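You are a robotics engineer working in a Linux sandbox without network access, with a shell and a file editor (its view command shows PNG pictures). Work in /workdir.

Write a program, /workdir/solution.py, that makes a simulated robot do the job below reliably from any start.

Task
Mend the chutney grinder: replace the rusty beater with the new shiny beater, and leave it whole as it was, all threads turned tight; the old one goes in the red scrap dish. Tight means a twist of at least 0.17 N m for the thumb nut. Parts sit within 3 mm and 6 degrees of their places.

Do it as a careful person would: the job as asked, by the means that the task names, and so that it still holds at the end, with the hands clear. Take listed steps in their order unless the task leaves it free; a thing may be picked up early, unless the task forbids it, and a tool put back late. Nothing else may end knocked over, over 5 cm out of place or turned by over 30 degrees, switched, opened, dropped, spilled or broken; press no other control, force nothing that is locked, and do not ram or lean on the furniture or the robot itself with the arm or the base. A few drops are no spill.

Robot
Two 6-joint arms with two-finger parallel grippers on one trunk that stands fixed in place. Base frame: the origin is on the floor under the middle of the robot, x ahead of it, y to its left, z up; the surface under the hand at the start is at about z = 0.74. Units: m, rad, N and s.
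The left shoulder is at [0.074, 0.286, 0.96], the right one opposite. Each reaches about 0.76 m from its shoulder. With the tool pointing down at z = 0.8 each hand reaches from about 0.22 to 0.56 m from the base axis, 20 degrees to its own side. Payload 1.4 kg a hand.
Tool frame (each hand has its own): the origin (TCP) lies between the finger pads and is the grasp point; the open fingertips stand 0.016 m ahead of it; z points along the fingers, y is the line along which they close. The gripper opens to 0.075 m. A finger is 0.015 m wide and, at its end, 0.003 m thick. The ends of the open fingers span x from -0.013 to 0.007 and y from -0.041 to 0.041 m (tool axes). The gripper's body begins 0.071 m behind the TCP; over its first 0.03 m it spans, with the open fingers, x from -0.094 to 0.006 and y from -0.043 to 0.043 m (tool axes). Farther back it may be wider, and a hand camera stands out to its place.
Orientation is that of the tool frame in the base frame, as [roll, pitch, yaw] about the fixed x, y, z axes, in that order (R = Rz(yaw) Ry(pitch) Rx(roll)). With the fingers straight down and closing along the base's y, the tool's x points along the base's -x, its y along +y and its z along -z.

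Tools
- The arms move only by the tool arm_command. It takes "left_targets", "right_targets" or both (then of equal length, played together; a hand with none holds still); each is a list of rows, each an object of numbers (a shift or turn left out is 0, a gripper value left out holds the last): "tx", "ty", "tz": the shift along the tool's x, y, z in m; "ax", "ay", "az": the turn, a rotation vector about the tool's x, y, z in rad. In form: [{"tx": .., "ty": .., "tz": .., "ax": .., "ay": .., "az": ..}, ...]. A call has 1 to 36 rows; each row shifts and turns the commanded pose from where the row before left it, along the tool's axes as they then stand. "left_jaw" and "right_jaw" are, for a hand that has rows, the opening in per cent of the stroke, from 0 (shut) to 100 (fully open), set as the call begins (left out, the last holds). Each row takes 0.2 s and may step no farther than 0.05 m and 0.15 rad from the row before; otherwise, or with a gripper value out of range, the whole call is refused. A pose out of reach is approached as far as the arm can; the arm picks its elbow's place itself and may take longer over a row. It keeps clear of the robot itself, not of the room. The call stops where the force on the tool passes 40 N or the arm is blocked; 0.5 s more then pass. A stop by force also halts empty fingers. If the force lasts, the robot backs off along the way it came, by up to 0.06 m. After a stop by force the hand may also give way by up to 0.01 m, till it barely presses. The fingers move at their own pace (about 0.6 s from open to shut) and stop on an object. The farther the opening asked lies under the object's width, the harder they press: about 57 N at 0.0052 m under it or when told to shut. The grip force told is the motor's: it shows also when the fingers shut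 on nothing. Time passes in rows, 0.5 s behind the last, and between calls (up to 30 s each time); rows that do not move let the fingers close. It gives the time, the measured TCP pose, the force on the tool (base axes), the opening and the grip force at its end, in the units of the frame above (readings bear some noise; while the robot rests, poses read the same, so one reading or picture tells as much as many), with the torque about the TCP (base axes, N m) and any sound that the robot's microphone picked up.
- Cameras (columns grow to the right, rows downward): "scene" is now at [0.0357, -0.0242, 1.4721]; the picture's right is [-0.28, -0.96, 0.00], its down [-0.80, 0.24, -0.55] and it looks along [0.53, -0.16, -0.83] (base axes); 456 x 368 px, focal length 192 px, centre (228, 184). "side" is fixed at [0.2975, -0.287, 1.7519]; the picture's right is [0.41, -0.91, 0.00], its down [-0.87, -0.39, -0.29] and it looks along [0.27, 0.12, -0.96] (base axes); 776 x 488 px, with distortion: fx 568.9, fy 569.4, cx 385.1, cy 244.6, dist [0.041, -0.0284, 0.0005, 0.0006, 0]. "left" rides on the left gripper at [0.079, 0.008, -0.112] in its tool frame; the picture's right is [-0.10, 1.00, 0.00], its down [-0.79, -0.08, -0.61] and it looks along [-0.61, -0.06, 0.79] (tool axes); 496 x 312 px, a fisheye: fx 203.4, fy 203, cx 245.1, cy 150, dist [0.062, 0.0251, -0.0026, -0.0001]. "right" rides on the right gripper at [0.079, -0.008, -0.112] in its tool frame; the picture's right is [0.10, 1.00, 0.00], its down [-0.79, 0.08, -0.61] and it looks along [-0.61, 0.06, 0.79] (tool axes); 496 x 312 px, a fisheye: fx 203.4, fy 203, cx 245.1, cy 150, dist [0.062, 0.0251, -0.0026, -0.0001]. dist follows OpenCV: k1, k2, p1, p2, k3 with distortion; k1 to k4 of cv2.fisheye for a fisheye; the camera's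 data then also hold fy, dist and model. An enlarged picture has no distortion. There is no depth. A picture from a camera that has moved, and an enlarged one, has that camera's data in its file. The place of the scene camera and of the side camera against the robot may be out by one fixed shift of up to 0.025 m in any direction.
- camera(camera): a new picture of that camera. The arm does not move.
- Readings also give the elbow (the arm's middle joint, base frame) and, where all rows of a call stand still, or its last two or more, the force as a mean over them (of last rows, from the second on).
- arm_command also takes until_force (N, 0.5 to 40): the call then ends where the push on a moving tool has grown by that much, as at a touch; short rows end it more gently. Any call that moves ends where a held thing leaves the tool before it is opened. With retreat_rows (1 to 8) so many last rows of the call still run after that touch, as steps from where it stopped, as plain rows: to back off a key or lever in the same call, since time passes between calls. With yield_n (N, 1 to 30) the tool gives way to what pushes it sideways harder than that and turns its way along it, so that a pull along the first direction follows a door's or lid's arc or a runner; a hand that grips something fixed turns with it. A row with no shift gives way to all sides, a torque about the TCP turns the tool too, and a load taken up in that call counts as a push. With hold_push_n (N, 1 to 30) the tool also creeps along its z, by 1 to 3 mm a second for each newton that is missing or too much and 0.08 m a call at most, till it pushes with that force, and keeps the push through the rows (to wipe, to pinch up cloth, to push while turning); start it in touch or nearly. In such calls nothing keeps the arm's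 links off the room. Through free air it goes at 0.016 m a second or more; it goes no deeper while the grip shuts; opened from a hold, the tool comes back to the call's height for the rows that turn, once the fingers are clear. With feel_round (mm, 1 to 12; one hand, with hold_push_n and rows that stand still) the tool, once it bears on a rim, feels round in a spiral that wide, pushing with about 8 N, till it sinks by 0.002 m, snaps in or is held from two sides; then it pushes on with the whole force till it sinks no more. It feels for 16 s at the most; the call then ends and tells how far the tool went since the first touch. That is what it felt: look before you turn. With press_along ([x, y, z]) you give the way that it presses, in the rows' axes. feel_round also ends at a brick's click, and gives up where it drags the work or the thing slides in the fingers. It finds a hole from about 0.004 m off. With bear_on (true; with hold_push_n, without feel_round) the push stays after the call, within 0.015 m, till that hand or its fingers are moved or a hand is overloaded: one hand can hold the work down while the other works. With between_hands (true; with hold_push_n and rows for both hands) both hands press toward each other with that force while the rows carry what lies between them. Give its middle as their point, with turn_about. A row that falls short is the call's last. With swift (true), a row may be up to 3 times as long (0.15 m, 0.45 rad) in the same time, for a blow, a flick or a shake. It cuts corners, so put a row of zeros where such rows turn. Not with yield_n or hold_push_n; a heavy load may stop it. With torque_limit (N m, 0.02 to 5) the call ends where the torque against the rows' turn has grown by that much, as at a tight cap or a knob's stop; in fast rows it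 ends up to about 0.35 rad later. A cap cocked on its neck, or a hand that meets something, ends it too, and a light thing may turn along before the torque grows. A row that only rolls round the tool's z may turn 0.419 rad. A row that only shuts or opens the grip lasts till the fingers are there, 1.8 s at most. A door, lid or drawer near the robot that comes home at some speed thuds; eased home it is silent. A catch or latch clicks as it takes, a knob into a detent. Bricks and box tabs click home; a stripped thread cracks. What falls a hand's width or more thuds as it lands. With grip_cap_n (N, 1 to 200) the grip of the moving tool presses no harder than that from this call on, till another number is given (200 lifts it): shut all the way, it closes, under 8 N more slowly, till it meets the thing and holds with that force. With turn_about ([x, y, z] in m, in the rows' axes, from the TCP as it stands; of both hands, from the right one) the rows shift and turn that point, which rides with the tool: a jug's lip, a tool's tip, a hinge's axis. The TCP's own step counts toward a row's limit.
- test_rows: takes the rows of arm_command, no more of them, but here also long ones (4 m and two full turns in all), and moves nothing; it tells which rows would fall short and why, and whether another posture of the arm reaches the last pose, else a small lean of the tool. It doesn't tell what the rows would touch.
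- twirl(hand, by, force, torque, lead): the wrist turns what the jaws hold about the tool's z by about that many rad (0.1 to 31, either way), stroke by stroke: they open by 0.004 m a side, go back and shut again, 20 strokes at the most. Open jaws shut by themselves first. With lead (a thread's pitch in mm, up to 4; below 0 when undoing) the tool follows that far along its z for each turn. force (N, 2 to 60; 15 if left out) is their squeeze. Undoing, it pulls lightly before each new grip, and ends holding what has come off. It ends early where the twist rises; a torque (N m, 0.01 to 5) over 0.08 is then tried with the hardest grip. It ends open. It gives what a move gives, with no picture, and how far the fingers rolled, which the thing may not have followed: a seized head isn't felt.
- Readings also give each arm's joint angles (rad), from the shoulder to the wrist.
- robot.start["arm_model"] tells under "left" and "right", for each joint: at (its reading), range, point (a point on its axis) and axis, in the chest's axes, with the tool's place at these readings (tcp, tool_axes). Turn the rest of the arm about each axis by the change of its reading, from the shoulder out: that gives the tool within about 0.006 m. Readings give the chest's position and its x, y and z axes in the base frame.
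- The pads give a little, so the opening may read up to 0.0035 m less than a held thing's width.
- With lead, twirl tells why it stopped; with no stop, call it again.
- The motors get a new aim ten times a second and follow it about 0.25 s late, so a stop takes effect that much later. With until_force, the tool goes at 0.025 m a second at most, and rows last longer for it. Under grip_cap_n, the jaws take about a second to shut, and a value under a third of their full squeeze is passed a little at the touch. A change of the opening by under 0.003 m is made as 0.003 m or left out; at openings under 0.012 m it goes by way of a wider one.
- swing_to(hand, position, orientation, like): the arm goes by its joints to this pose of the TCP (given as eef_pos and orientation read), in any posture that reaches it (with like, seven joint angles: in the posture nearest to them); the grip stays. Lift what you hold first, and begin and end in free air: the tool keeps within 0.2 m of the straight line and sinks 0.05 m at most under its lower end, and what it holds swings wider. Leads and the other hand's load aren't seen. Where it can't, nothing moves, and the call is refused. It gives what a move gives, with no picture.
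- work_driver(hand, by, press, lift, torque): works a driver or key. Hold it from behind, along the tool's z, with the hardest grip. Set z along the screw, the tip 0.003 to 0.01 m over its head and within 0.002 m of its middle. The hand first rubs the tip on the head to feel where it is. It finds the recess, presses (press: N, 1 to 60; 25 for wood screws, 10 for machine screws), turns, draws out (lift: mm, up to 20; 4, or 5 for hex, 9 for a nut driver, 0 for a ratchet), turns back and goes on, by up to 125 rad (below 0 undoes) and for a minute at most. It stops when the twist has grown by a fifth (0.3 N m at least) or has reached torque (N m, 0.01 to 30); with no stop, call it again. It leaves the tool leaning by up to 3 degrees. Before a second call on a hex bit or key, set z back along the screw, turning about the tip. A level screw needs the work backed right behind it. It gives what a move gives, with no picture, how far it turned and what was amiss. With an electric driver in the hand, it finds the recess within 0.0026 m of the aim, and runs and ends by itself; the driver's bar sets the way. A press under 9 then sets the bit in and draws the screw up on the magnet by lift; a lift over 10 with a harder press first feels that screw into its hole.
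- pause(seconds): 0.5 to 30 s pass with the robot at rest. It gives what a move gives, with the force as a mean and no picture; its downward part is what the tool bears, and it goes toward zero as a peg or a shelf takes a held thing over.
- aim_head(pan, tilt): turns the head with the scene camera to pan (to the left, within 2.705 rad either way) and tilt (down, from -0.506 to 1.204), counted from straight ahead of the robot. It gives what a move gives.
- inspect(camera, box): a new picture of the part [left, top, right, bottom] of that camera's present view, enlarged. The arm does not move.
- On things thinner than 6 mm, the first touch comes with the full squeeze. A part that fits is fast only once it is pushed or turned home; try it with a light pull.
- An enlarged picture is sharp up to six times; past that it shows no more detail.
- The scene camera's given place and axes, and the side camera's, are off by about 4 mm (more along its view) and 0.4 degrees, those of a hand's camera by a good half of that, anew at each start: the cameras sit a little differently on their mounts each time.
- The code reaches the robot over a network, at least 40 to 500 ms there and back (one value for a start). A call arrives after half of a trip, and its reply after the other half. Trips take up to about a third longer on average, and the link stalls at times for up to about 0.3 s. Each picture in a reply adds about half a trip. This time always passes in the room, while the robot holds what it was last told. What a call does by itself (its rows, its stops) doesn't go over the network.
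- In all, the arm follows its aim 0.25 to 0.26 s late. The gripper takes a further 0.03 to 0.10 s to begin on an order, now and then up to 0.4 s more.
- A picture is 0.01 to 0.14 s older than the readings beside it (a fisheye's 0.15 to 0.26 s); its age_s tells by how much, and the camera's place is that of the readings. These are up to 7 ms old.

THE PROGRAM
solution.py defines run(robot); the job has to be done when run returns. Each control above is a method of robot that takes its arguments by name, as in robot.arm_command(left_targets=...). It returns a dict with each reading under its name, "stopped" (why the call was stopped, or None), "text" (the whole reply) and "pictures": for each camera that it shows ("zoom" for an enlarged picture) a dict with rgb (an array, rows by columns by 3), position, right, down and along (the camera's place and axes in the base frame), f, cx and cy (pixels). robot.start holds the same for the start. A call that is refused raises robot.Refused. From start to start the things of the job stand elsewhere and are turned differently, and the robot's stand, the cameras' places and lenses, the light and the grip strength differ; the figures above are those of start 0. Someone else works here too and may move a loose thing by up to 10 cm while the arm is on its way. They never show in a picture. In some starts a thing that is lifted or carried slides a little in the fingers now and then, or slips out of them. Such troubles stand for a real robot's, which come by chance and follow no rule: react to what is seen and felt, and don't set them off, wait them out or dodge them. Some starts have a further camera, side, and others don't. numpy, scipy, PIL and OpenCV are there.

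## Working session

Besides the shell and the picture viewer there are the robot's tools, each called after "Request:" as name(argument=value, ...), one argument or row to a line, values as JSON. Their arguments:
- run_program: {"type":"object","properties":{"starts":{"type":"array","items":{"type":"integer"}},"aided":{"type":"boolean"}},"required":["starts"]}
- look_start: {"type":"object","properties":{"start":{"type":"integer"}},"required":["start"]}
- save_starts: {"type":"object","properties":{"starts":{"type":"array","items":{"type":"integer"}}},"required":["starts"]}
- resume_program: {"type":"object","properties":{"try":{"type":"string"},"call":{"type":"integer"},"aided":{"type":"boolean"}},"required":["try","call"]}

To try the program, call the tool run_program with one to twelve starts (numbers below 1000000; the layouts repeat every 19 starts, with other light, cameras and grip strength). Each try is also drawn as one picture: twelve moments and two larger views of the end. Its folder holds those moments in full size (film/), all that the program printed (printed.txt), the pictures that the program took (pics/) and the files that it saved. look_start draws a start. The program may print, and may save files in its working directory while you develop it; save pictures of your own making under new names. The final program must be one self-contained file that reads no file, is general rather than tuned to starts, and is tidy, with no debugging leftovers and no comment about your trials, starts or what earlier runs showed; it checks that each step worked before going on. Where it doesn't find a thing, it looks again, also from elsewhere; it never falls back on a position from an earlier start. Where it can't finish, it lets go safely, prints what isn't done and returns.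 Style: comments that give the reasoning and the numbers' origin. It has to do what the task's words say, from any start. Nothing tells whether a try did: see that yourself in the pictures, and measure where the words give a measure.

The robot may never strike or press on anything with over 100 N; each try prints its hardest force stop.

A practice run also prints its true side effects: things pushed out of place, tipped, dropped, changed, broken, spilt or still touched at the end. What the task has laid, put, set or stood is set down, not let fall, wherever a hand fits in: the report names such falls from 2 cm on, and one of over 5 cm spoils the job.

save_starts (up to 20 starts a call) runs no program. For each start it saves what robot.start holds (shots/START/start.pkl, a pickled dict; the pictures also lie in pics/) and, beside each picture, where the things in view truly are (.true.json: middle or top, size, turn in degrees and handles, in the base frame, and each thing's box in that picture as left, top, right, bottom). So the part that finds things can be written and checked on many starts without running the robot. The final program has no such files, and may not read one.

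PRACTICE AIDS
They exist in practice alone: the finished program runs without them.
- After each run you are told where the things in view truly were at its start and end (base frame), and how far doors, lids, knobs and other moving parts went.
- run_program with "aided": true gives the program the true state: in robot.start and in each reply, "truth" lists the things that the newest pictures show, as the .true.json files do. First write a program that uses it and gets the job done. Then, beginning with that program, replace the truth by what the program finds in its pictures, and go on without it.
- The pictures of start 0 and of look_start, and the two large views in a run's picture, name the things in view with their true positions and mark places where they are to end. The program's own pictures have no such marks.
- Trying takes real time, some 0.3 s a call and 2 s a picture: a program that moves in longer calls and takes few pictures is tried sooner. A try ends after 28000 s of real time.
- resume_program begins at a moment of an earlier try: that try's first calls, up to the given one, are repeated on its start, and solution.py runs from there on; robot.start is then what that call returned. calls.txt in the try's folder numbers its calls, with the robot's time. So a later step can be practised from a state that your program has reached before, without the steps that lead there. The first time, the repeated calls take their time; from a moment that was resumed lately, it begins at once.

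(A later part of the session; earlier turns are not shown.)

View /tmp/m.png

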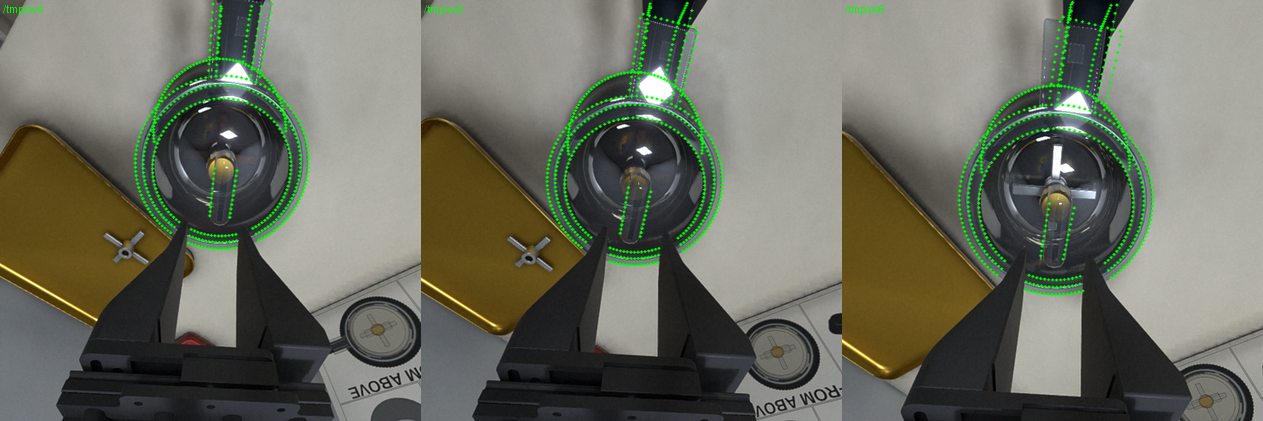

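```bash
cd /workdir && ls && wc -l src/* && cat src/head.txt && cat src/p1_geom.py src/p2_calib.py
```

```text
dev
pics
runs
shots
solution.py
src
start0
tab.py
   15 src/head.txt
  184 src/p1_geom.py
  196 src/p2_calib.py
  233 src/p3_arm.py
  221 src/p4_sight.py
   74 src/p5_shapes.py
  476 src/p6_bench.py
   40 src/p7_moves.py
  546 src/p8_job.py
   13 src/p9_run.py
 1998 total
"""Mends the chutney grinder: the rusty beater comes out, the shiny one goes in.

Inside the jar a stud carries the beater, a collar and a thumb nut, all under a snap-on lid.

1. Each hand photographs the bench from a dozen poses. That shows how far the true hand is from
   the motors' readings, and where the jar, the tray, the scrap dish and the shiny beater are.
2. The jar is slid to where both arms reach it, and the left hand holds it by the handle.
3. The right hand lays lid, nut and collar on the tray, puts the rusty beater in the dish, and
   builds the grinder up again round the shiny one.
4. The jar is slid back to where it stood.

Things are found by fitting their known edges to the hand cameras' pictures. Each is looked at
again from just above before it is taken, and again in the fingers before it is set anywhere.
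Units are metres, radians and newtons; p is a place and R a matrix of axes, both in the base frame.
"""
from collections import namedtuple
from contextlib import suppress
from itertools import product

import cv2
import numpy as np
from scipy import ndimage
from scipy.linalg import block_diag
from scipy.optimize import least_squares
from scipy.spatial.transform import Rotation

UP = np.array([0.0, 0.0, 1.0])
SIDE = {"left": 1, "right": -1}
TABLE_Z = 0.74


class Failed(Exception):
    """A step could not be done; the text says which."""


# ---------------------------------------------------------------- geometry

def turn(vector):
    return Rotation.from_rotvec(vector).as_matrix()


def turn_of(matrix):
    return Rotation.from_matrix(matrix).as_rotvec()


def rot_x(a):
    c, s = np.cos(a), np.sin(a)
    return np.array([[1, 0, 0], [0, c, -s], [0, s, c]])


def rot_y(a):
    c, s = np.cos(a), np.sin(a)
    return np.array([[c, 0, s], [0, 1, 0], [-s, 0, c]])


def rot_z(a):
    c, s = np.cos(a), np.sin(a)
    return np.array([[c, -s, 0], [s, c, 0], [0, 0, 1]])


def wrap(a, period=2 * np.pi):
    return (a + period / 2) % period - period / 2


def heading(a):
    return np.array([np.cos(a), np.sin(a), 0.0])


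def at_height(p, z):
    return np.array([p[0], p[1], z])


def flat_distance(p, q):
    return float(np.hypot(p[0] - q[0], p[1] - q[1]))


HANGING = np.diag([-1.0, 1.0, -1.0])


def down(yaw, lean=0.0):
    """Fingers down, the hand's camera looking along `yaw`; `lean` swings the fingertips that way."""
    return rot_z(yaw) @ rot_y(-lean) @ HANGING


def yaw_of(R):
    """The yaw of down() that has the same closing line as R."""
    return np.arctan2(-R[0, 1], R[1, 1])


# Link lengths and joint ranges are those of robot.start["arm_model"], with the joints set straight.
UPPER_ARM, FOREARM, WRIST = 0.264, np.array([0.245, 0.0, 0.06]), np.array([0.0, 0.0, -0.074])
WRIST_TO_TCP = np.array([0.0439, 0.0, 0.1663])
JOINT_LOW = np.array([-2.58, -1.53, 0.035, -1.536, 0.035, -2.059])
JOINT_HIGH = np.array([3.01, 2.059, 3.05, 1.536, 3.10, 2.059])


def shoulder(hand):
    return np.array([0.06, 0.3 * SIDE[hand], 0.96])


def forward(hand, q):
    """Tool pose at the six joint angles q."""
    s = SIDE[hand]
    R = rot_z(-s * q[0])
    p = shoulder(hand) + 0.02 * R[:, 0]
    R = R @ rot_y(q[1])
    p = p + UPPER_ARM * R[:, 2]
    R = R @ rot_y(q[2] - np.pi / 2)
    p = p + R @ FOREARM
    R = R @ rot_y(q[3] - np.pi / 2)
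    p = p + R @ WRIST
    R = R @ rot_x(s * (q[4] - np.pi / 2)) @ rot_z(s * q[5]) @ HANGING
    return p + R @ WRIST_TO_TCP, R


def inverse(hand, p, R):
    """Joint angles (elbow up) for a tool pose, or None if the arm is too short."""
    s = SIDE[hand]
    wrist = p - R @ WRIST_TO_TCP - shoulder(hand)
    swing = np.arctan2(wrist[1], wrist[0])
    M = rot_z(-swing) @ R @ HANGING
    pitch = np.arctan2(M[0, 2], M[2, 2])
    side = -np.arcsin(np.clip(M[1, 2], -1, 1))
    roll = np.arctan2(M[1, 0], M[1, 1])
    end = rot_z(-swing) @ wrist - [0.02, 0, 0] - rot_y(pitch) @ WRIST
    span = np.hypot(end[0], end[2])
    cosine = (UPPER_ARM ** 2 + span ** 2 - FOREARM @ FOREARM) / (2 * UPPER_ARM * span)
    if abs(cosine) > 1:
        return None
    upper = np.arctan2(end[0], end[2]) - np.arccos(cosine)
    fore = end - UPPER_ARM * np.array([np.sin(upper), 0, np.cos(upper)])
    fore = np.arctan2(FOREARM[2], FOREARM[0]) - np.arctan2(fore[2], fore[0])
    return np.array([-s * swing, upper, fore - upper + np.pi / 2, pitch - fore + np.pi / 2,
                     np.pi / 2 + s * side, s * roll])


# ---------------------------------------------------------------- pictures

class View:
    """A picture with its lens and its camera's pose (the columns of R: right, down, along)."""

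    def __init__(self, picture):
        self.rgb = np.ascontiguousarray(picture["rgb"])
        self.f = np.array([picture["f"], picture.get("fy", picture["f"])], float)
        self.c = np.array([picture["cx"], picture["cy"]], float)
        self.k = np.array(picture["dist"], float) if picture.get("model") == "fisheye" else None
        u, _, v = np.linalg.svd(np.array([picture[a] for a in ("right", "down", "along")], float).T)
        self.p, self.R = np.array(picture["position"], float), u @ v
        self.size = np.array(self.rgb.shape[1::-1])
        self.fields = {}    # edge fields, by their blur

    def project(self, points):
        """Picture coordinates, counted from the corner of the first pixel."""
        x = (np.asarray(points, float) - self.p) @ self.R
        if self.k is None:
            return self.c + self.f * x[..., :2] / np.maximum(x[..., 2:], 1e-6)
        r = np.maximum(np.hypot(x[..., 0], x[..., 1]), 1e-9)
        angle = np.minimum(np.arctan2(r, x[..., 2]), 1.6)
        angle = angle * np.polyval([*self.k[::-1], 1], angle ** 2)
        return self.c + self.f * x[..., :2] * (angle / r)[..., None]

    def bearings(self, pixels):
        """Unit rays in the camera's own axes."""
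        x = (np.asarray(pixels, float) - self.c) / self.f
        r = np.maximum(np.hypot(x[..., 0], x[..., 1]), 1e-9)
        if self.k is None:
            angle = np.arctan(r)
        else:
            angle = r.copy()
            for _ in range(8):
                slope = np.polyval([*(self.k * [3, 5, 7, 9])[::-1], 1], angle ** 2)
                angle = angle - (angle * np.polyval([*self.k[::-1], 1], angle ** 2) - r) / slope
        return np.concatenate([x * (np.sin(angle) / r)[..., None], np.cos(angle)[..., None]], -1)

    def on_level(self, pixels, z):
        """Where the rays through these pixels meet the level z."""
        rays = self.bearings(pixels) @ self.R.T
        return self.p + rays * ((z - self.p[2]) / rays[..., 2])[..., None]

    def shows(self, points, pixels):
        """Which of the points, projected to these pixels, are in the picture and not behind the hand."""
        sight = points - self.p
        shown = np.all((pixels > 3) & (pixels < self.size - 3), axis=-1)
        shown &= sight @ self.R[:, 2] > 0.45 * np.linalg.norm(sight, axis=-1)     # the fisheye's circle
        p, R = self.tool
        for solid in self.covers:
            shown[shown] = ~blocked((self.p - p) @ R, (points[shown] - p) @ R, solid)
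        return shown

    def sample(self, image, pixels):
        """Values of an image of this view's size at picture coordinates (any array shape)."""
        flat = (pixels.reshape(-1, 2) - 0.5).astype(np.float32)
        padded = np.zeros((len(flat) // 1000 * 1000 + 1000, 2), np.float32)     # remap wants short rows
        padded[:len(flat)] = flat
        values = cv2.remap(image, padded.reshape(-1, 1000, 2), None, cv2.INTER_LINEAR,
                           borderMode=cv2.BORDER_REPLICATE)
        return values.reshape(len(padded), -1)[:len(flat)].reshape(pixels.shape[:-1] + image.shape[2:])


# ---------------------------------------------------------------- the arm's own errors

class ArmErrors:
    """What lies between the motors' readings and the true hand.

    The readings are out by a constant angle at each joint, which tilts the hand by several
    degrees, and the camera sits a little off its stated mount. Both show in how the room moves
    through the hand's pictures, so they are fitted to corner points seen from a dozen poses.
    """

    def __init__(self, hand, tool, view):
        self.hand = hand
        p, R = tool
        self.mount = (R.T @ (view.p - p), R.T @ view.R)
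        self.x = np.zeros(12)       # six joint offsets, the camera's shift, the camera's turn
        self.tilt, self.shift = np.eye(3), np.zeros(3)      # bring the arm's frame onto the base frame

    def joints_of(self, view):
        R = view.R @ self.mount[1].T
        return inverse(self.hand, view.p - R @ self.mount[0], R)

    def camera_in_tool(self, x=None):
        x = self.x if x is None else x
        return self.mount[0] + x[6:9], turn(x[9:12]) @ self.mount[1]

    def camera(self, q, x):
        p, R = self.tool(q, x)
        place, axes = self.camera_in_tool(x)
        return p + R @ place, R @ axes

    def tool(self, q, x=None):
        p, R = forward(self.hand, q + (self.x if x is None else x)[:6])
        return self.tilt @ p + self.shift, self.tilt @ R

    def joints_for(self, p, R):
        q = inverse(self.hand, (p - self.shift) @ self.tilt, self.tilt.T @ R)
        return None if q is None else q - self.x[:6]

    def level(self, point, normal):
        """Turns and lifts the frame so that the plane through the point becomes the table."""
        righting = turn(np.cross(normal, UP))
        self.tilt, self.shift = righting @ self.tilt, righting @ (self.shift - point) + at_height(point, TABLE_Z)

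    def place(self, view):
        """Puts a view of this hand's camera where the camera truly was."""
        if not hasattr(view, "q"):
            view.q = self.joints_of(view)
        view.p, view.R = self.camera(view.q, self.x)
        view.tool = self.tool(view.q)
        return view

    # Expected sizes: the first joint's offset only turns the whole frame and is left alone; the
    # camera's mount is good to about 2.5 mm and 0.25 degrees; the gears' play is near 0.12 degrees.
    SPREAD = np.array([1e-5, 0.015, 0.015, 0.1, 0.1, 0.1] + [0.0025] * 3 + [0.004] * 3)
    PLAY = 0.002

    def fit(self, views):
        """Fits the errors; returns the number of sightings that agree with the fit."""
        self.x, self.tilt, self.shift = np.zeros(12), np.eye(3), np.zeros(3)
        for view in views:
            self.place(view)
        points = [corner_points(view) for view in views]
        pairs = match_points(points)
        if len(pairs) < 200:
            return 0
        rays = np.concatenate([view.bearings(p[0]) for view, p in zip(views, points)])
        owner = np.concatenate([np.full(len(p[0]), i) for i, p in enumerate(points)])
        pairs = pairs[self._fit_pairs(views, rays, owner, pairs)]
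        used, track = link_tracks(pairs, owner)
        if len(used) < 200:
            return 0
        agreeing = self._adjust(views, rays[used], owner[used], track)
        # The errors are smallest at the fingertips in the middle of the work space, so the fitted
        # frame is moved to agree with the readings there.
        q = inverse(self.hand, np.array([0.38, 0.15 * SIDE[self.hand], 0.87]), down(-0.4 * SIDE[self.hand]))
        self.shift = forward(self.hand, q)[0] - forward(self.hand, q + self.x[:6])[0]
        for view in views:
            self.place(view)
        return agreeing

    def _fit_pairs(self, views, rays, owner, pairs):
        """First fit: two rays to one point lie in one plane with the line between the cameras."""
        i, j = owner[pairs[:, 0]], owner[pairs[:, 1]]

        def misfit(offsets):
            poses = [self.camera(view.q, np.r_[0, offsets, np.zeros(6)]) for view in views]
            places, axes = np.array([p for p, _ in poses]), np.array([R for _, R in poses])
            d = np.einsum("nij,nj->ni", axes[owner], rays)
            line = places[j] - places[i]
            line /= np.linalg.norm(line, axis=1, keepdims=True) + 1e-9
            return np.einsum("ni,ni->n", np.cross(d[pairs[:, 0]], d[pairs[:, 1]]), line)

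        offsets = np.zeros(5)
        for scale in (0.04, 0.012, 0.004):
            offsets = least_squares(lambda o: np.r_[misfit(o), 0.02 * o / self.SPREAD[1:6]], offsets,
                                    loss="cauchy", f_scale=scale, x_scale=0.01, max_nfev=15).x
        self.x = np.r_[0, offsets, np.zeros(6)]
        return np.abs(misfit(offsets)) < 0.012

    def _adjust(self, views, rays, owner, track):
        """Bundle adjustment of the errors, each picture's play and the points (Gauss-Newton)."""
        n, m = len(views), track.max() + 1
        spread = np.r_[self.SPREAD, np.full(6 * n, self.PLAY)]
        x = np.r_[self.x, np.zeros(6 * n)]
        points = None
        for scale in (0.01, 0.007, 0.005, 0.003, 0.002, 0.002, 0.0015, 0.0015, 0.0015, 0.0015):
            places, axes, slopes = np.zeros((n, 3)), np.zeros((n, 3, 3)), np.zeros((n, 6, len(x)))
            for i, view in enumerate(views):
                q = view.q + x[12 + 6 * i:18 + 6 * i]
                places[i], axes[i] = self.camera(q, x[:12])
                for k in range(12):
                    p, R = self.camera(q, x[:12] + 1e-6 * np.eye(12)[k])
                    slopes[i, :, k] = np.r_[turn_of(R @ axes[i].T), p - places[i]] / 1e-6
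                slopes[i, :, 12 + 6 * i:18 + 6 * i] = slopes[i, :, :6]
            d = np.einsum("nij,nj->ni", axes[owner], rays)
            if points is None:
                across = np.eye(3) - d[:, :, None] * d[:, None, :]
                sums = sum_by(track, np.einsum("nij,nj->ni", across, places[owner]), m)
                points = np.linalg.solve(sum_by(track, across, m) + 1e-9 * np.eye(3), sums[..., None])[..., 0]
            sight = points[track] - places[owner]
            length = np.linalg.norm(sight, axis=1)
            sight /= length[:, None]
            error = np.linalg.norm(sight - d, axis=1)
            weight = 1 / np.sqrt(1 + (error / scale) ** 2) / 0.0015 * (error < 6 * scale) * (length > 0.1)
            by_point = (np.eye(3) - sight[:, :, None] * sight[:, None, :]) / length[:, None, None]
            by_pose = np.concatenate([np.cross(d[:, None, :], -np.eye(3)), -by_point], 2)
            by_x = by_pose @ slopes[owner] * weight[:, None, None]
            by_point *= weight[:, None, None]
            misfit = (sight - d) * weight[:, None]
            # The points are eliminated first (Schur complement), which leaves a small dense system.
            to_point = by_point.transpose(0, 2, 1)
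            inverse_pp = np.linalg.inv(sum_by(track, to_point @ by_point, m) + 4 * np.eye(3))
            mixed = sum_by(track, to_point @ by_x, m)
            pull = sum_by(track, np.einsum("nij,nj->ni", to_point, misfit), m)
            flat, reduced = by_x.reshape(-1, len(x)), (inverse_pp @ mixed).reshape(-1, len(x))
            normal = flat.T @ flat - mixed.reshape(-1, len(x)).T @ reduced + np.diag(spread ** -2.0)
            step = -np.linalg.solve(normal, flat.T @ misfit.ravel() - reduced.T @ pull.ravel() + x / spread ** 2)
            x += step
            points -= np.einsum("nij,nj->ni", inverse_pp, pull + mixed @ step)
        self.x = x[:12]
        self.debug = dict(play=x[12:].reshape(n, 6), sd=np.sqrt(np.diag(np.linalg.inv(normal)))[:12], err=np.median(error), cnt=np.bincount(owner[error < 0.004], minlength=n), points=points)  # DEV
        return int((error < 0.004).sum())


def sum_by(index, values, count):
    total = np.zeros((count,) + values.shape[1:])
    np.add.at(total, index, values)
    return total


def corner_points(view):
    grey = cv2.cvtColor(view.rgb, cv2.COLOR_RGB2GRAY)
    grey = np.clip(grey * (170 / max(np.percentile(grey, 90), 20)), 0, 255).astype(np.uint8)
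    grey = cv2.resize(grey, None, fx=1.5, fy=1.5, interpolation=cv2.INTER_CUBIC)
    sift = cv2.SIFT_create(1500, contrastThreshold=0.015, enable_precise_upscale=True)
    keys, looks = sift.detectAndCompute(grey, None)
    if looks is None:
        return np.zeros((0, 2)), np.zeros((0, 128), np.float32)
    small = np.array([k.size < 14 for k in keys])       # large blobs are placed too vaguely
    pixels = (np.array([k.pt for k in keys]) + 0.5) / 1.5
    return pixels[small], np.sqrt(looks / (looks.sum(1, keepdims=True) + 1e-6))[small]


def match_points(points):
    """Pairs of point numbers (counted through all pictures) that look alike and like no other."""
    first = np.cumsum([0] + [len(p[0]) for p in points])
    pairs = [np.zeros((0, 2), int)]
    for i, (pixels_i, looks_i) in enumerate(points):
        for j, (pixels_j, looks_j) in enumerate(points[:i]):
            if min(len(pixels_i), len(pixels_j)) < 10:
                continue
            likeness = looks_i @ looks_j.T
            a = np.arange(len(likeness))
            b = likeness.argmax(1)
            good = likeness.argmax(0)[b] == a
            best = likeness[a, b]
            likeness[a, b] = 0
            good &= 1 - best < 0.6 * (1 - likeness.max(1))
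            good &= np.linalg.norm(pixels_i - pixels_j[b], axis=1) > 3      # the gripper rides along
            pairs.append(np.stack([first[i] + a[good], first[j] + b[good]], 1))
    return np.concatenate(pairs)


def link_tracks(pairs, owner):
    """Chains pairs into tracks of three or more sightings, at most one from each picture."""
    label = np.arange(len(owner))
    while np.any(label[pairs[:, 0]] != label[pairs[:, 1]]):
        low = label[pairs].min(1)
        np.minimum.at(label, pairs[:, 0], low)
        np.minimum.at(label, pairs[:, 1], low)
    size = np.bincount(label, minlength=len(owner))
    pictures = np.bincount(np.unique(np.stack([label, owner], 1), axis=0)[:, 0], minlength=len(owner))
    used = np.nonzero((size[label] >= 3) & (size[label] == pictures[label]))[0]
    return used, np.unique(label[used], return_inverse=True)[1]
```

```bash
cd /workdir && cat src/p3_arm.py
```

```text
# ---------------------------------------------------------------- moving an arm

STILL = {"tx": 0.0}


def read_pose(reply, hand):
    return (np.array(reply[hand + "_eef_pos"], float),
            Rotation.from_euler("xyz", reply[hand + "_orientation"]).as_matrix())


def between(a, b, share):
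    return a[0] + share * (b[0] - a[0]), a[1] @ turn(share * turn_of(a[1].T @ b[1]))


def pieces(a, b, step, angle):
    return int(max(1, np.ceil(np.linalg.norm(b[0] - a[0]) / step),
                   np.ceil(np.linalg.norm(turn_of(a[1].T @ b[1])) / angle)))


def rows_between(a, b):
    """Rows for arm_command from pose a to pose b, inside its limits of 0.05 m and 0.15 rad a row."""
    n = pieces(a, b, 0.048, 0.145)
    rows = []
    for i in range(n):
        (p0, R0), (p1, R1) = between(a, b, i / n), between(a, b, (i + 1) / n)
        values = np.r_[R0.T @ (p1 - p0), turn_of(R0.T @ R1)]
        rows.append(dict(zip(("tx", "ty", "tz", "ax", "ay", "az"), map(float, values))))
    return rows


class Arm:
    """One arm, driven in true coordinates. p and R are its aim; pose() tells where it has got to."""

    def __init__(self, robot, hand):
        self.robot, self.hand, self.side = robot, hand, SIDE[hand]
        self.reply, self.steady = robot.start, True
        self.lens = View(robot.start["pictures"][hand])
        self.errors = ArmErrors(hand, read_pose(robot.start, hand), self.lens)
        self.aim_here()

    # ------------------------------------------------------------ readings

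    def pose(self):
        raw = read_pose(self.reply, self.hand)
        q = inverse(self.hand, *raw)
        if q is None:       # only noise can put a reading beyond the stretched arm
            q = self.joint_angles()
        return self.errors.tool(q)

    def joint_angles(self):
        """As read; the third of the seven is not a joint of this arm."""
        return np.array(self.reply[self.hand + "_joint angles"])[[0, 1, 3, 4, 5, 6]]

    def aim_here(self):
        """After a stop the hand's aim is where it stands; the robot is told so before the next move."""
        self.p, self.R = self.pose()
        self.unsure = True

    @property
    def width(self):
        return self.reply[self.hand + "_width"]

    @property
    def force(self):
        return np.array(self.reply.get(self.hand + "_mean force", self.reply[self.hand + "_ft_force"]))

    @property
    def torque(self):
        return np.array(self.reply[self.hand + "_torque"])

    def margin(self, p, R):
        """How far the nearest joint stays from its stop at this pose (rad); negative if out of reach."""
        q = self.errors.joints_for(np.asarray(p, float), R)
        if q is None:
            return -1.0
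        # The stops hold for the readings and for the true angles alike. The elbow is straight at
        # 0.24 rad; under 0.5 rad the arm wanders by centimetres and friction reads as a large force.
        both = np.array([q, q + self.errors.x[:6]])
        return float(min((both - JOINT_LOW).min(), (JOINT_HIGH - both).min(), both[:, 2].min() - 0.5))

    @property
    def heard(self):
        return " ".join(line for line in self.reply["text"].splitlines() if line.startswith("heard"))

    def azimuth(self, p):
        base = shoulder(self.hand)
        return np.arctan2(p[1] - base[1], p[0] - base[0])

    # ------------------------------------------------------------ motion

    def _send(self, rows, jaw=None, **options):
        if jaw is not None:
            options[self.hand + "_jaw"] = float(np.clip(jaw / 0.075 * 100, 0, 100))
        self.steady = rows[-1] is STILL
        for first in range(0, len(rows), 36):
            self.reply = self.robot.arm_command(**{self.hand + "_targets": rows[first:first + 36]}, **options)
            log_call(self, rows[first:first + 36], options)  # DEV
            if self.reply["stopped"] or "out of reach" in self.reply["text"]:
                self.aim_here()
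                return False
        return True

    def _rows_through(self, joint_path):
        rows = []
        for q in joint_path:
            p, R = forward(self.hand, q)
            command = (p + self.trim, R)
            rows += rows_between(self.command, command)
            self.command = command
        return rows

    def _joints(self, p, R):
        q = self.errors.joints_for(p, R)
        if q is None or min((q - JOINT_LOW).min(), (JOINT_HIGH - q).min()) < -0.01:
            raise Failed(f"the {self.hand} hand can't reach {np.round(p, 3)}")
        return np.clip(q, JOINT_LOW + 0.002, JOINT_HIGH - 0.002)

    def line(self, start, goal, step=0.025, angle=0.12):
        """Poses along the straight way; the last joint's roll is spread evenly and never passes its stop."""
        joints = [self.errors.joints_for(*pose) for pose in (start, goal)]
        rolls = np.array([(self.joint_angles() if q is None else q)[5] * self.side for q in joints])
        bare = [(p, R @ rot_z(roll)) for (p, R), roll in zip((start, goal), rolls)]
        n = max(pieces(start, goal, step, angle), int(abs(rolls[1] - rolls[0]) / 0.14))
        poses = [between(*bare, share) + (share,) for share in np.arange(1, n + 1) / n]
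        return [(p, R @ rot_z(-np.interp(share, (0, 1), rolls))) for p, R, share in poses]

    def follow(self, poses, wait=0, rest=0, **options):
        """Moves the aim through the poses, between still rows; False if the call was stopped on the way."""
        if self.unsure:
            self.reset()
        if flat_distance(self.p, poses[-1][0]) > 0.01:
            self.trim = np.zeros(3)
        path = [self._joints(*pose) for pose in poses]
        self.p, self.R = poses[-1]
        return self._send([STILL] * wait + self._rows_through(path) + [STILL] * rest, **options)

    def move(self, p=None, R=None, step=0.025, angle=0.12, **options):
        goal = (self.p if p is None else np.array(p, float), self.R if R is None else R)
        return self.follow(self.line((self.p, self.R), goal, step, angle), **options)

    def swing(self, p, R, rest=0, **options):
        """Move by the joints, for free air: unlike a straight line, it can't run into a joint's stop."""
        if self.unsure:
            self.reset()
        p = np.array(p, float)
        a, b = inverse(self.hand, *self.command), self._joints(p, R)
        if a is None:
            a = self.joint_angles()
        n = max(pieces((self.p, self.R), (p, R), 0.03, 0.13), int(np.abs(b - a).max() / 0.13) + 1)
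        self.p, self.R, self.trim = p, R, np.zeros(3)
        return self._send(self._rows_through([a + (b - a) * (i + 1) / n for i in range(n)]) + [STILL] * rest,
                          **options)

    def reset(self):
        """Gives the robot the aim afresh, as a pose: rows only add to an aim that it keeps to itself."""
        q = self.errors.joints_for(self.p, self.R)
        self.command = forward(self.hand, np.clip(self.joint_angles() if q is None else q, JOINT_LOW, JOINT_HIGH))
        self.trim, self.unsure = np.zeros(3), False
        try:
            self.reply = self.robot.swing_to(
                hand=self.hand, position=self.command[0].tolist(), like=self.reply[self.hand + "_joint angles"],
                orientation=Rotation.from_matrix(self.command[1]).as_euler("xyz").tolist())
        except self.robot.Refused:
            dbg("   refused")  # DEV
            self.command = read_pose(self.reply, self.hand)
        log_call(self, [1], {"swing": 1})  # DEV

    def settle(self, within=0.0006, tries=4, upright=True):
        """Friction leaves the hand up to 3 mm off its aim; in free air, nudges it the rest of the way."""
        for _ in range(tries):
            miss = (self.p - self.pose()[0]) * [1, 1, upright]
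            if np.linalg.norm(miss) < within:
                return
            self.trim = np.clip(self.trim + 0.75 * miss, -0.005, 0.005)
            if not self.move(rest=1):
                return

    def grip(self, opening, **options):
        self._send([STILL] * 3, jaw=opening, **options)
        return self.width

    # ------------------------------------------------------------ looking

    def covers(self):
        """The solids, in the tool's axes, that hide part of the camera's view."""
        return gripper_solids(self.width)

    def lens_at(self, p, R):
        """The camera as it would stand at this tool pose."""
        place, axes = self.errors.camera_in_tool()
        self.lens.p, self.lens.R, self.lens.tool, self.lens.covers = p + R @ place, R @ axes, (p, R), self.covers()
        return self.lens

    def look(self, at=None, radius=0.0):
        """A picture from the hand's camera: the whole view, or enlarged round a point."""
        if not self.steady:     # the picture is 0.2 s older than its pose, and the arm trails by 0.25 s
            self._send([STILL])
        if at is None:
            reply = self.robot.camera(camera=self.hand)
        else:
            lens = self.lens_at(*self.pose())
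            # A box under 84 px would be enlarged more than the six times that are sharp.
            half = np.clip(radius * lens.f[0] / np.linalg.norm(at - lens.p), 42, 150)
            middle = np.clip(lens.project(at), half, lens.size - half)
            box = [int(v) for v in np.r_[middle - half, middle + half]]
            reply = self.robot.inspect(camera=self.hand, box=box)
        view = self.errors.place(View(reply["pictures"][self.hand if at is None else "zoom"]))
        view.covers = self.covers()
        log_view(self, view, reply.get("truth"))  # DEV
        return view

    # Poses for fitting the arm's errors: distance and bearing (toward the robot's middle) from the
    # arm's base, height, and the hand's yaw (from that bearing), lean and sideways tilt. Between them
    # they turn every joint well; all keep 0.06 m over the jar's lid and look at the table.
    SURVEY = [(0.24, 0.05, 0.99, 0.0, 0.0, 0.0), (0.40, 0.05, 0.97, -0.5, 0.35, 0.0),
              (0.44, 0.15, 0.96, 0.5, 0.3, -0.3), (0.38, 0.10, 0.96, 1.4, 0.0, -0.2),
              (0.22, 0.30, 0.96, 0.9, -0.2, 0.0), (0.25, 0.70, 0.97, 0.1, 0.0, 0.35),
              (0.38, 0.75, 0.96, 0.4, 0.15, 0.0), (0.42, 0.60, 0.96, -0.5, 0.3, 0.3),
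              (0.38, 0.65, 0.96, -1.5, 0.0, 0.2), (0.24, 0.75, 0.96, -1.1, -0.25, 0.0),
              (0.30, 0.40, 1.02, -0.4, 0.3, -0.35), (0.33, 0.35, 0.96, 0.0, 0.0, 0.0)]

    def survey(self, farther):
        """Pictures of the table from all the survey poses, with the camera raised by `farther` (rad)."""
        views = []
        for distance, bearing, z, yaw, lean, tilt in self.SURVEY:
            bearing *= -self.side
            p = at_height(shoulder(self.hand) + distance * heading(bearing), z + 0.1 * farther)
            R = down(bearing - self.side * yaw, lean + farther) @ rot_x(self.side * tilt)
            if self.margin(p, R) > 0 and self.swing(p, R, rest=2):
                views.append(self.look())
        return views
```

```bash
cd /workdir && cat src/p4_sight.py src/p5_shapes.py
```

```text
# ---------------------------------------------------------------- finding things by their edges

def blocked(eye, points, solid):
    """Whether a convex solid (rows of normal and offset, normal . x <= offset) hides each point."""
    start = solid[:, 3] - solid[:, :3] @ eye
    closing = (points - eye) @ solid[:, :3].T
    share = start / np.where(np.abs(closing) < 1e-12, 1e-12, closing)
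    enters = np.where(closing < 0, share, 0).max(-1)
    leaves = np.where(closing >= 0, share, 1).min(-1)
    return enters < leaves


def gripper_solids(opening):
    """The gripper's body and fingers in the tool's axes, about 1 mm larger than they are.

    A finger is a wedge, straight on the camera's side and flaring at 45 degrees on the far side;
    it thickens slowly at first, then fast.
    """
    gap = opening / 2
    solids = [[[0, 0, 1, -0.065], [1, 0, 0, 0.01], [-1, 0, 0, 0.07], [0, 1, 0, 0.048], [0, -1, 0, 0.048]]]
    for s in (1, -1):
        wedge = [[0, 0, 1, 0.0165], [1, 0, 0, 0.0065], [-1, 0, 1, 0.021], [0, -s, 0, 0.0003 - gap]]
        solids += [wedge + [[0, s, 0.2, gap + 0.0072]], wedge + [[0, s, 0.52, gap + 0.004], [0, s, 0, gap + 0.027]]]
    return [np.array(solid) for solid in solids]


def edge_field(image, blur):
    """Edges as complex numbers of twice their normal's angle, about 1 on a clean edge of any contrast."""
    image = cv2.GaussianBlur(np.log(image + 25.0, dtype=np.float32), (0, 0), blur)
    slope = (cv2.Sobel(image, -1, 1, 0, scale=0.125) + 1j * cv2.Sobel(image, -1, 0, 1, scale=0.125)) * blur
    energy = (np.abs(slope) ** 2).sum(-1)
    # Dividing by the energy round about keeps each edge's peak and plays down busy reflections;
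    # 0.015 is about the slope that the cameras' grain makes.
    return (slope ** 2).sum(-1) / (0.5 * energy + cv2.GaussianBlur(energy, (0, 0), 2.5 * blur) + 0.015 ** 2)


class Sheet:
    """A level piece of the room, as pictures look when they are laid flat on it (rows y, columns x)."""

    def __init__(self, low, high, step):
        self.step = step
        self.x, self.y = (np.arange(a, b + step / 2, step) for a, b in zip(low[:2], high[:2]))

    def points(self, z):
        return np.stack(np.broadcast_arrays(self.x[None, :], self.y[:, None], z), -1)

    def lay(self, view, z):
        """The picture on the level z, and where it shows that level."""
        points = self.points(z)
        pixels = view.project(points)
        shown = view.shows(points, pixels)
        distance = np.linalg.norm(points[shown] - view.p, axis=-1).mean() if shown.any() else 1.0
        blur = max(0.35 * self.step * view.f[0] / distance, 0.4)
        return view.sample(cv2.GaussianBlur(view.rgb.astype(np.float32), (0, 0), blur), pixels), shown

    def edges(self, views, z):
        """The views' mean edge field on the level z; near views count most."""
        total, weights = 0, 0
        for view in views:
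            image, shown = self.lay(view, z)
            sharpness = (view.f[0] * self.step / np.linalg.norm(self.points(z) - view.p, axis=-1)) ** 2
            weight = ndimage.binary_erosion(shown, iterations=2) * np.minimum(sharpness, 2)
            total, weights = total + weight * edge_field(image, 1.0), weights + weight
        return (total / (weights + 0.15 * np.max(weights) + 1e-6)).astype(np.complex64)


class Shape:
    """A thing's edges in its own axes (z up from its foot), and the solids that hide them."""

    def __init__(self, spacing, yaws=1, period=2 * np.pi):
        self.spacing = spacing                          # between edge points
        self.yaws = np.arange(yaws) * period / yaws     # the turns that a search tries
        self.points, self.tangents, self.on_top = np.zeros((0, 3)), np.zeros((0, 3)), np.zeros(0, bool)
        self.walls, self.solids = [], []

    def path(self, corners, on_top=True):
        """An edge through these corners; on_top marks those seen from every side."""
        corners = np.array(corners, float)
        length = np.r_[0, np.cumsum(np.linalg.norm(np.diff(corners, axis=0), axis=1))]
        count = max(int(length[-1] / self.spacing), 2)
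        at = (np.arange(count) + 0.5) * length[-1] / count
        points, ahead = (np.stack([np.interp(s, length, c) for c in corners.T], 1) for s in (at, at + 1e-6))
        self.points = np.r_[self.points, points]
        self.tangents = np.r_[self.tangents, (ahead - points) / 1e-6]
        self.on_top = np.r_[self.on_top, np.full(count, on_top)]
        return self

    def ring(self, radius, z, on_top=True):
        return self.path([radius * heading(a) + z * UP for a in np.linspace(0, 2 * np.pi, 121)], on_top)

    def cylinder(self, radius, low, high):
        """An upright wall: it has two outlines, and hides what is behind it."""
        self.walls.append((radius, low, high))
        sides = [[*heading(a), 0.96 * radius] for a in np.arange(16) * np.pi / 8]
        self.solids.append(np.array(sides + [[0, 0, 1, high - 0.0003], [0, 0, -1, -low - 0.0003]]))
        return self

    def block(self, low, high):
        self.solids.append(np.c_[np.r_[np.eye(3), -np.eye(3)], np.r_[high, np.negative(low)] - 0.0003])
        return self

    def seen_from(self, eye):
        points, tangents = [self.points], [self.tangents]
        for radius, low, high in self.walls:
            if np.hypot(*eye[:2]) > 1.5 * radius:
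                heights = np.arange(low + self.spacing / 2, high, self.spacing)[:, None] * UP
                for s in (1, -1):
                    side = np.arctan2(eye[1], eye[0]) + s * np.arccos(radius / np.hypot(*eye[:2]))
                    points.append(radius * heading(side) + heights)
                    tangents.append(UP + 0 * heights)
        points, tangents = np.concatenate(points), np.concatenate(tangents)
        seen = np.ones(len(points), bool)
        for solid in self.solids:
            seen &= ~blocked(eye, points, solid)
        return points[seen], tangents[seen]


class Sighting:
    """Where a thing is (its foot p and its axes R), with the edge strength found at each point in view."""

    def __init__(self, p, R, strengths=()):
        self.p, self.R = np.array(p, float), R
        self.fit = np.sum(strengths) / (len(strengths) + 10)        # 0 to about 1
        # Rivals are ranked by what they explain beyond chance (0.3 a point, in a busy patch);
        # by the mean, a pose would gain from turning its faint edges out of sight.
        self.evidence = np.sum(strengths) - 0.3 * len(strengths)

    @property
    def yaw(self):
        return np.arctan2(self.R[1, 0] - self.R[0, 1], self.R[0, 0] + self.R[1, 1])

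    @property
    def tilt(self):
        return np.arccos(np.clip(self.R[2, 2], -1, 1))


def edge_profiles(shape, view, p, R, nudge, reach):
    """Across each visible edge point: offsets, the edge strength there, and how the offset grows
    with the pose and with a nudge of the picture (in rad). Offsets count in widths of the blur."""
    points, tangents = shape.seen_from((view.p - p) @ R)
    arms, tangents = points @ R.T, tangents @ R.T
    pixels = view.project(p + arms)
    shown = view.shows(p + arms, pixels)
    arms, tangents, pixels = arms[shown], tangents[shown], pixels[shown]
    by_shift = np.stack([view.project(p + arms + 1e-5 * axis) - pixels for axis in np.eye(3)], -1) / 1e-5
    normal = np.einsum("nij,nj->ni", by_shift, tangents) @ [[0, 1], [-1, 0]]
    normal /= np.linalg.norm(normal, axis=1, keepdims=True) + 1e-9
    slope = np.einsum("ni,nij->nj", normal, by_shift)
    scale = view.f[0] / np.linalg.norm(p - view.p)
    blur = float(np.clip(np.round(0.3 * shape.spacing * scale) * 0.4, 0.8, 2.0))
    if blur not in view.fields:
        field = edge_field(view.rgb, blur)
        view.fields[blur] = np.stack([field.real, field.imag], -1).astype(np.float32)
    offsets = np.linspace(-1, 1, 41) * (reach * scale + 3 * blur)
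    across = (pixels + nudge * view.f)[:, None] + offsets[:, None] * normal[:, None]
    strength = np.maximum((view.sample(view.fields[blur], across) @ [1, 1j] * (normal @ [1, -1j])[:, None] ** 2).real, 0)
    return offsets / blur + 0 * strength, strength, np.c_[slope, np.cross(arms, slope)] / blur, normal * view.f / blur


def refine(shape, views, start, spread, reach):
    """Pulls a sighting onto the edges in the views.

    spread tells how far it may be off (x, y, z, then the three turns); reach is how far round each
    edge point the search goes. Each point is drawn to the edges near it, over a narrowing range.
    The gears' play leaves each picture out by about 0.003 rad, so each may shift by itself too.
    """
    spread = np.r_[spread, np.full(2 * len(views), 0.003 if len(views) > 1 else 1e-6)]
    p, R, x = start.p, start.R, np.zeros(len(spread))
    for share in (1.0, 0.5, 0.2, 0.0):
        parts = [edge_profiles(shape, view, p, R, x[6 + 2 * i:8 + 2 * i], share * reach) for i, view in enumerate(views)]
        offsets, strength, by_pose, by_nudge = zip(*parts)
        offsets, strength = np.concatenate(offsets), np.concatenate(strength)
        slopes = np.c_[np.concatenate(by_pose), block_diag(*by_nudge)]
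        if len(slopes) < 15:
            return Sighting(start.p, start.R)
        step = np.zeros(len(x))
        for narrow in (0.5, 0.5, 0.35, 0.35, 0.25, 0.25):
            width = np.maximum(narrow * offsets[:, -1], 1.0)
            pull = strength ** 3 * np.exp(-0.5 * ((offsets - (slopes @ step)[:, None]) / width[:, None]) ** 2)
            target = (pull * offsets).sum(1) / (pull.sum(1) + 1e-9)
            # Neighbouring points err alike, so each counts for less than its own width would say.
            weight = 0.3 * pull.max(1) / (pull.max(1) + 0.1) / width ** 2
            normal = slopes.T @ (weight[:, None] * slopes) + np.diag(spread ** -2.0)
            step = np.linalg.solve(normal, slopes.T @ (weight * target) - x / spread ** 2)
        x += step
        p, R = start.p + x[:3], turn(x[3:6]) @ start.R
    near = np.abs(offsets - (slopes @ step)[:, None]) < 0.6
    found = Sighting(p, R, (strength * near).max(1))
    found.nudges = x[6:].reshape(-1, 2)  # DEV
    return found


def best_yaw(shape, views, p):
    """The yaw at which an upright thing at p fits best."""
    def evidence(yaw):
        strength = np.concatenate([edge_profiles(shape, view, p, rot_z(yaw), np.zeros(2), 0)[1] for view in views])
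        return Sighting(p, rot_z(yaw), strength[:, 12:29].max(1)).evidence
    return max(shape.yaws, key=evidence)


def search(shape, views, sheet, z, count):
    """The places on the sheet where an upright thing with its foot on the level z fits, the best first."""
    yaws, points, tangents = shape.yaws, shape.points[shape.on_top], shape.tangents[shape.on_top]
    levels = np.rint(points[:, 2] / (1.5 * sheet.step))
    half = int(np.hypot(points[:, 0], points[:, 1]).max() / sheet.step) + 1
    scores = np.zeros((len(yaws), len(sheet.y), len(sheet.x)), np.float32)
    for level in np.unique(levels):
        here = levels == level
        edges = sheet.edges(views, z + points[here, 2].mean())
        for score, yaw in zip(scores, yaws):
            cells = np.rint((points[here] @ rot_z(yaw).T)[:, 1::-1] / sheet.step).astype(int) + half
            pattern = np.zeros((2 * half + 1, 2 * half + 1), np.complex64)
            np.add.at(pattern, tuple(cells.T), -(tangents[here] @ rot_z(yaw).T @ [1, 1j, 0]) ** 2)
            for part in (np.real, np.imag):
                score += cv2.filter2D(np.ascontiguousarray(part(edges)), -1, np.ascontiguousarray(part(pattern)),
                                      borderType=cv2.BORDER_CONSTANT)
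    peaks = np.argwhere(scores == ndimage.maximum_filter(scores, (3, 5, 5), mode=("wrap", "nearest", "nearest")))
    peaks = peaks[np.argsort(-scores[tuple(peaks.T)])[:count]]
    return [Sighting([sheet.x[j], sheet.y[i], z], rot_z(yaws[k])) for k, i, j in peaks]


# ---------------------------------------------------------------- the things' shapes
# All sizes are in metres and were measured from enlarged pictures taken all round each thing.

def oblong(x0, x1, half_width, z):
    """Three sides of a rectangle, open toward x0."""
    return [(x0, half_width, z), (x1, half_width, z), (x1, -half_width, z), (x0, -half_width, z)]


def rounded_square(half_x, half_y, radius, z):
    corners = [np.array([sx * (half_x - radius), sy * (half_y - radius), z]) + radius * heading(i * np.pi / 2 + a)
               for i, (sx, sy) in enumerate(((1, 1), (-1, 1), (-1, -1), (1, -1))) for a in np.linspace(0, np.pi / 2, 7)]
    return corners + corners[:1]


def add_nut(shape, z):
    return shape.ring(0.010, z + 0.018).ring(0.0118, z + 0.016).ring(0.0118, z + 0.0045, False).cylinder(
        0.0118, z + 0.0045, z + 0.016)


def add_bush(shape, radius, z, height):
    """The collar and the beater's hub: a tube with an 8.7 mm bore and chamfered edges."""
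    top = z + height
    shape.ring(radius, top - 0.0008).ring(0.00435, top - 0.0012).ring(0.005, top + 0.0002)
    return shape.cylinder(radius, z, top - 0.0008)


def add_blades(shape):
    """Two flat bars, 68 x 8 x 3 mm; the low one lies along x."""
    for quarter in range(4):
        z, spin = (0.0035, 0.0085)[quarter % 2], rot_z(quarter * np.pi / 2)
        shape.path(oblong(0.009, 0.0338, 0.0038, z + 0.0008) @ spin.T)
        shape.path(oblong(0.009, 0.0338, 0.0038, z - 0.0010) @ spin.T, False)
    return shape.block((-0.034, -0.0039, 0.002), (0.034, 0.0039, 0.0044)).block((-0.0039, -0.034, 0.007), (0.0039, 0.034, 0.0094))


def add_stud(shape, bare_from, tip):
    return shape.ring(0.003, tip).ring(0.004, tip - 0.0013).cylinder(0.004, bare_from, tip - 0.0013)


def add_lid(shape, z):
    """The clear lid shows by its rim, the inside of its dark gasket, the tab (along x) and the fin."""
    shape.ring(0.0622, z + 0.0084).ring(0.0506, z + 0.0056)
    shape.path(oblong(0.062, 0.096, 0.015, z + 0.009))
    for y in (0.007, -0.007):
        shape.path([(-0.018, y, z + 0.034), (0.018, y, z + 0.034)], False)
    return shape


def add_closed_jar(shape, z):
    """The lid on the jar's rim, the loop of the handle (along x), the foot and the body."""
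    add_lid(shape, z + LID_SEAT).ring(0.0575, z + 0.109)
    for y in (0.0105, -0.0105):
        shape.path([(0.062, y, z + 0.1065), (0.108, y, z + 0.1065), (0.114, y, z + 0.101)])
        shape.path([(0.114, y, z + 0.101), (0.102, y, z + 0.052), (0.094, y, z + 0.043), (0.068, y, z + 0.04)], False)
    return shape.ring(0.0695, z + 0.004, False).cylinder(0.0695, z + 0.002, z + 0.008).cylinder(0.055, z + 0.06, z + 0.104)


LID_SEAT, STUD_FOOT = 0.104, 0.048      # heights in the jar: the lid's foot, the flange under the beater
STUD_HEIGHT, BEATER_HEIGHT, COLLAR_HEIGHT, NUT_HEIGHT = 0.0385, 0.018, 0.010, 0.018
FLOOR = 0.004                           # of the tray and of the dish, over the table

NUT = add_nut(Shape(0.001), 0)
COLLAR = add_bush(Shape(0.001), 0.010, 0, COLLAR_HEIGHT).ring(0.010, 0.0002, False)
COLLAR_ON_STUD = add_stud(add_bush(Shape(0.001), 0.010, 0, COLLAR_HEIGHT), COLLAR_HEIGHT, STUD_HEIGHT - BEATER_HEIGHT)
BEATER = add_blades(add_bush(Shape(0.0013, 36, np.pi), 0.009, 0, BEATER_HEIGHT))
BEATER_ON_STUD = add_stud(add_blades(add_bush(Shape(0.0013, 36, np.pi), 0.009, 0, BEATER_HEIGHT)), BEATER_HEIGHT, STUD_HEIGHT)
STUD = add_stud(Shape(0.0008), 0, STUD_HEIGHT).ring(0.010, 0).cylinder(0.010, -0.005, 0)
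LID = add_lid(Shape(0.003, 90), 0).ring(0.0546, 0.0044)
LID_ON_JAR = add_closed_jar(Shape(0.003, 90), -LID_SEAT)
CLOSED_JAR = add_closed_jar(Shape(0.003, 90), 0)
TRAY = Shape(0.006, 45, np.pi).path(rounded_square(0.125, 0.1175, 0.02, 0.011))
DISH = Shape(0.003, 18, np.pi / 2).path(rounded_square(0.0525, 0.0525, 0.013, 0.022))
```

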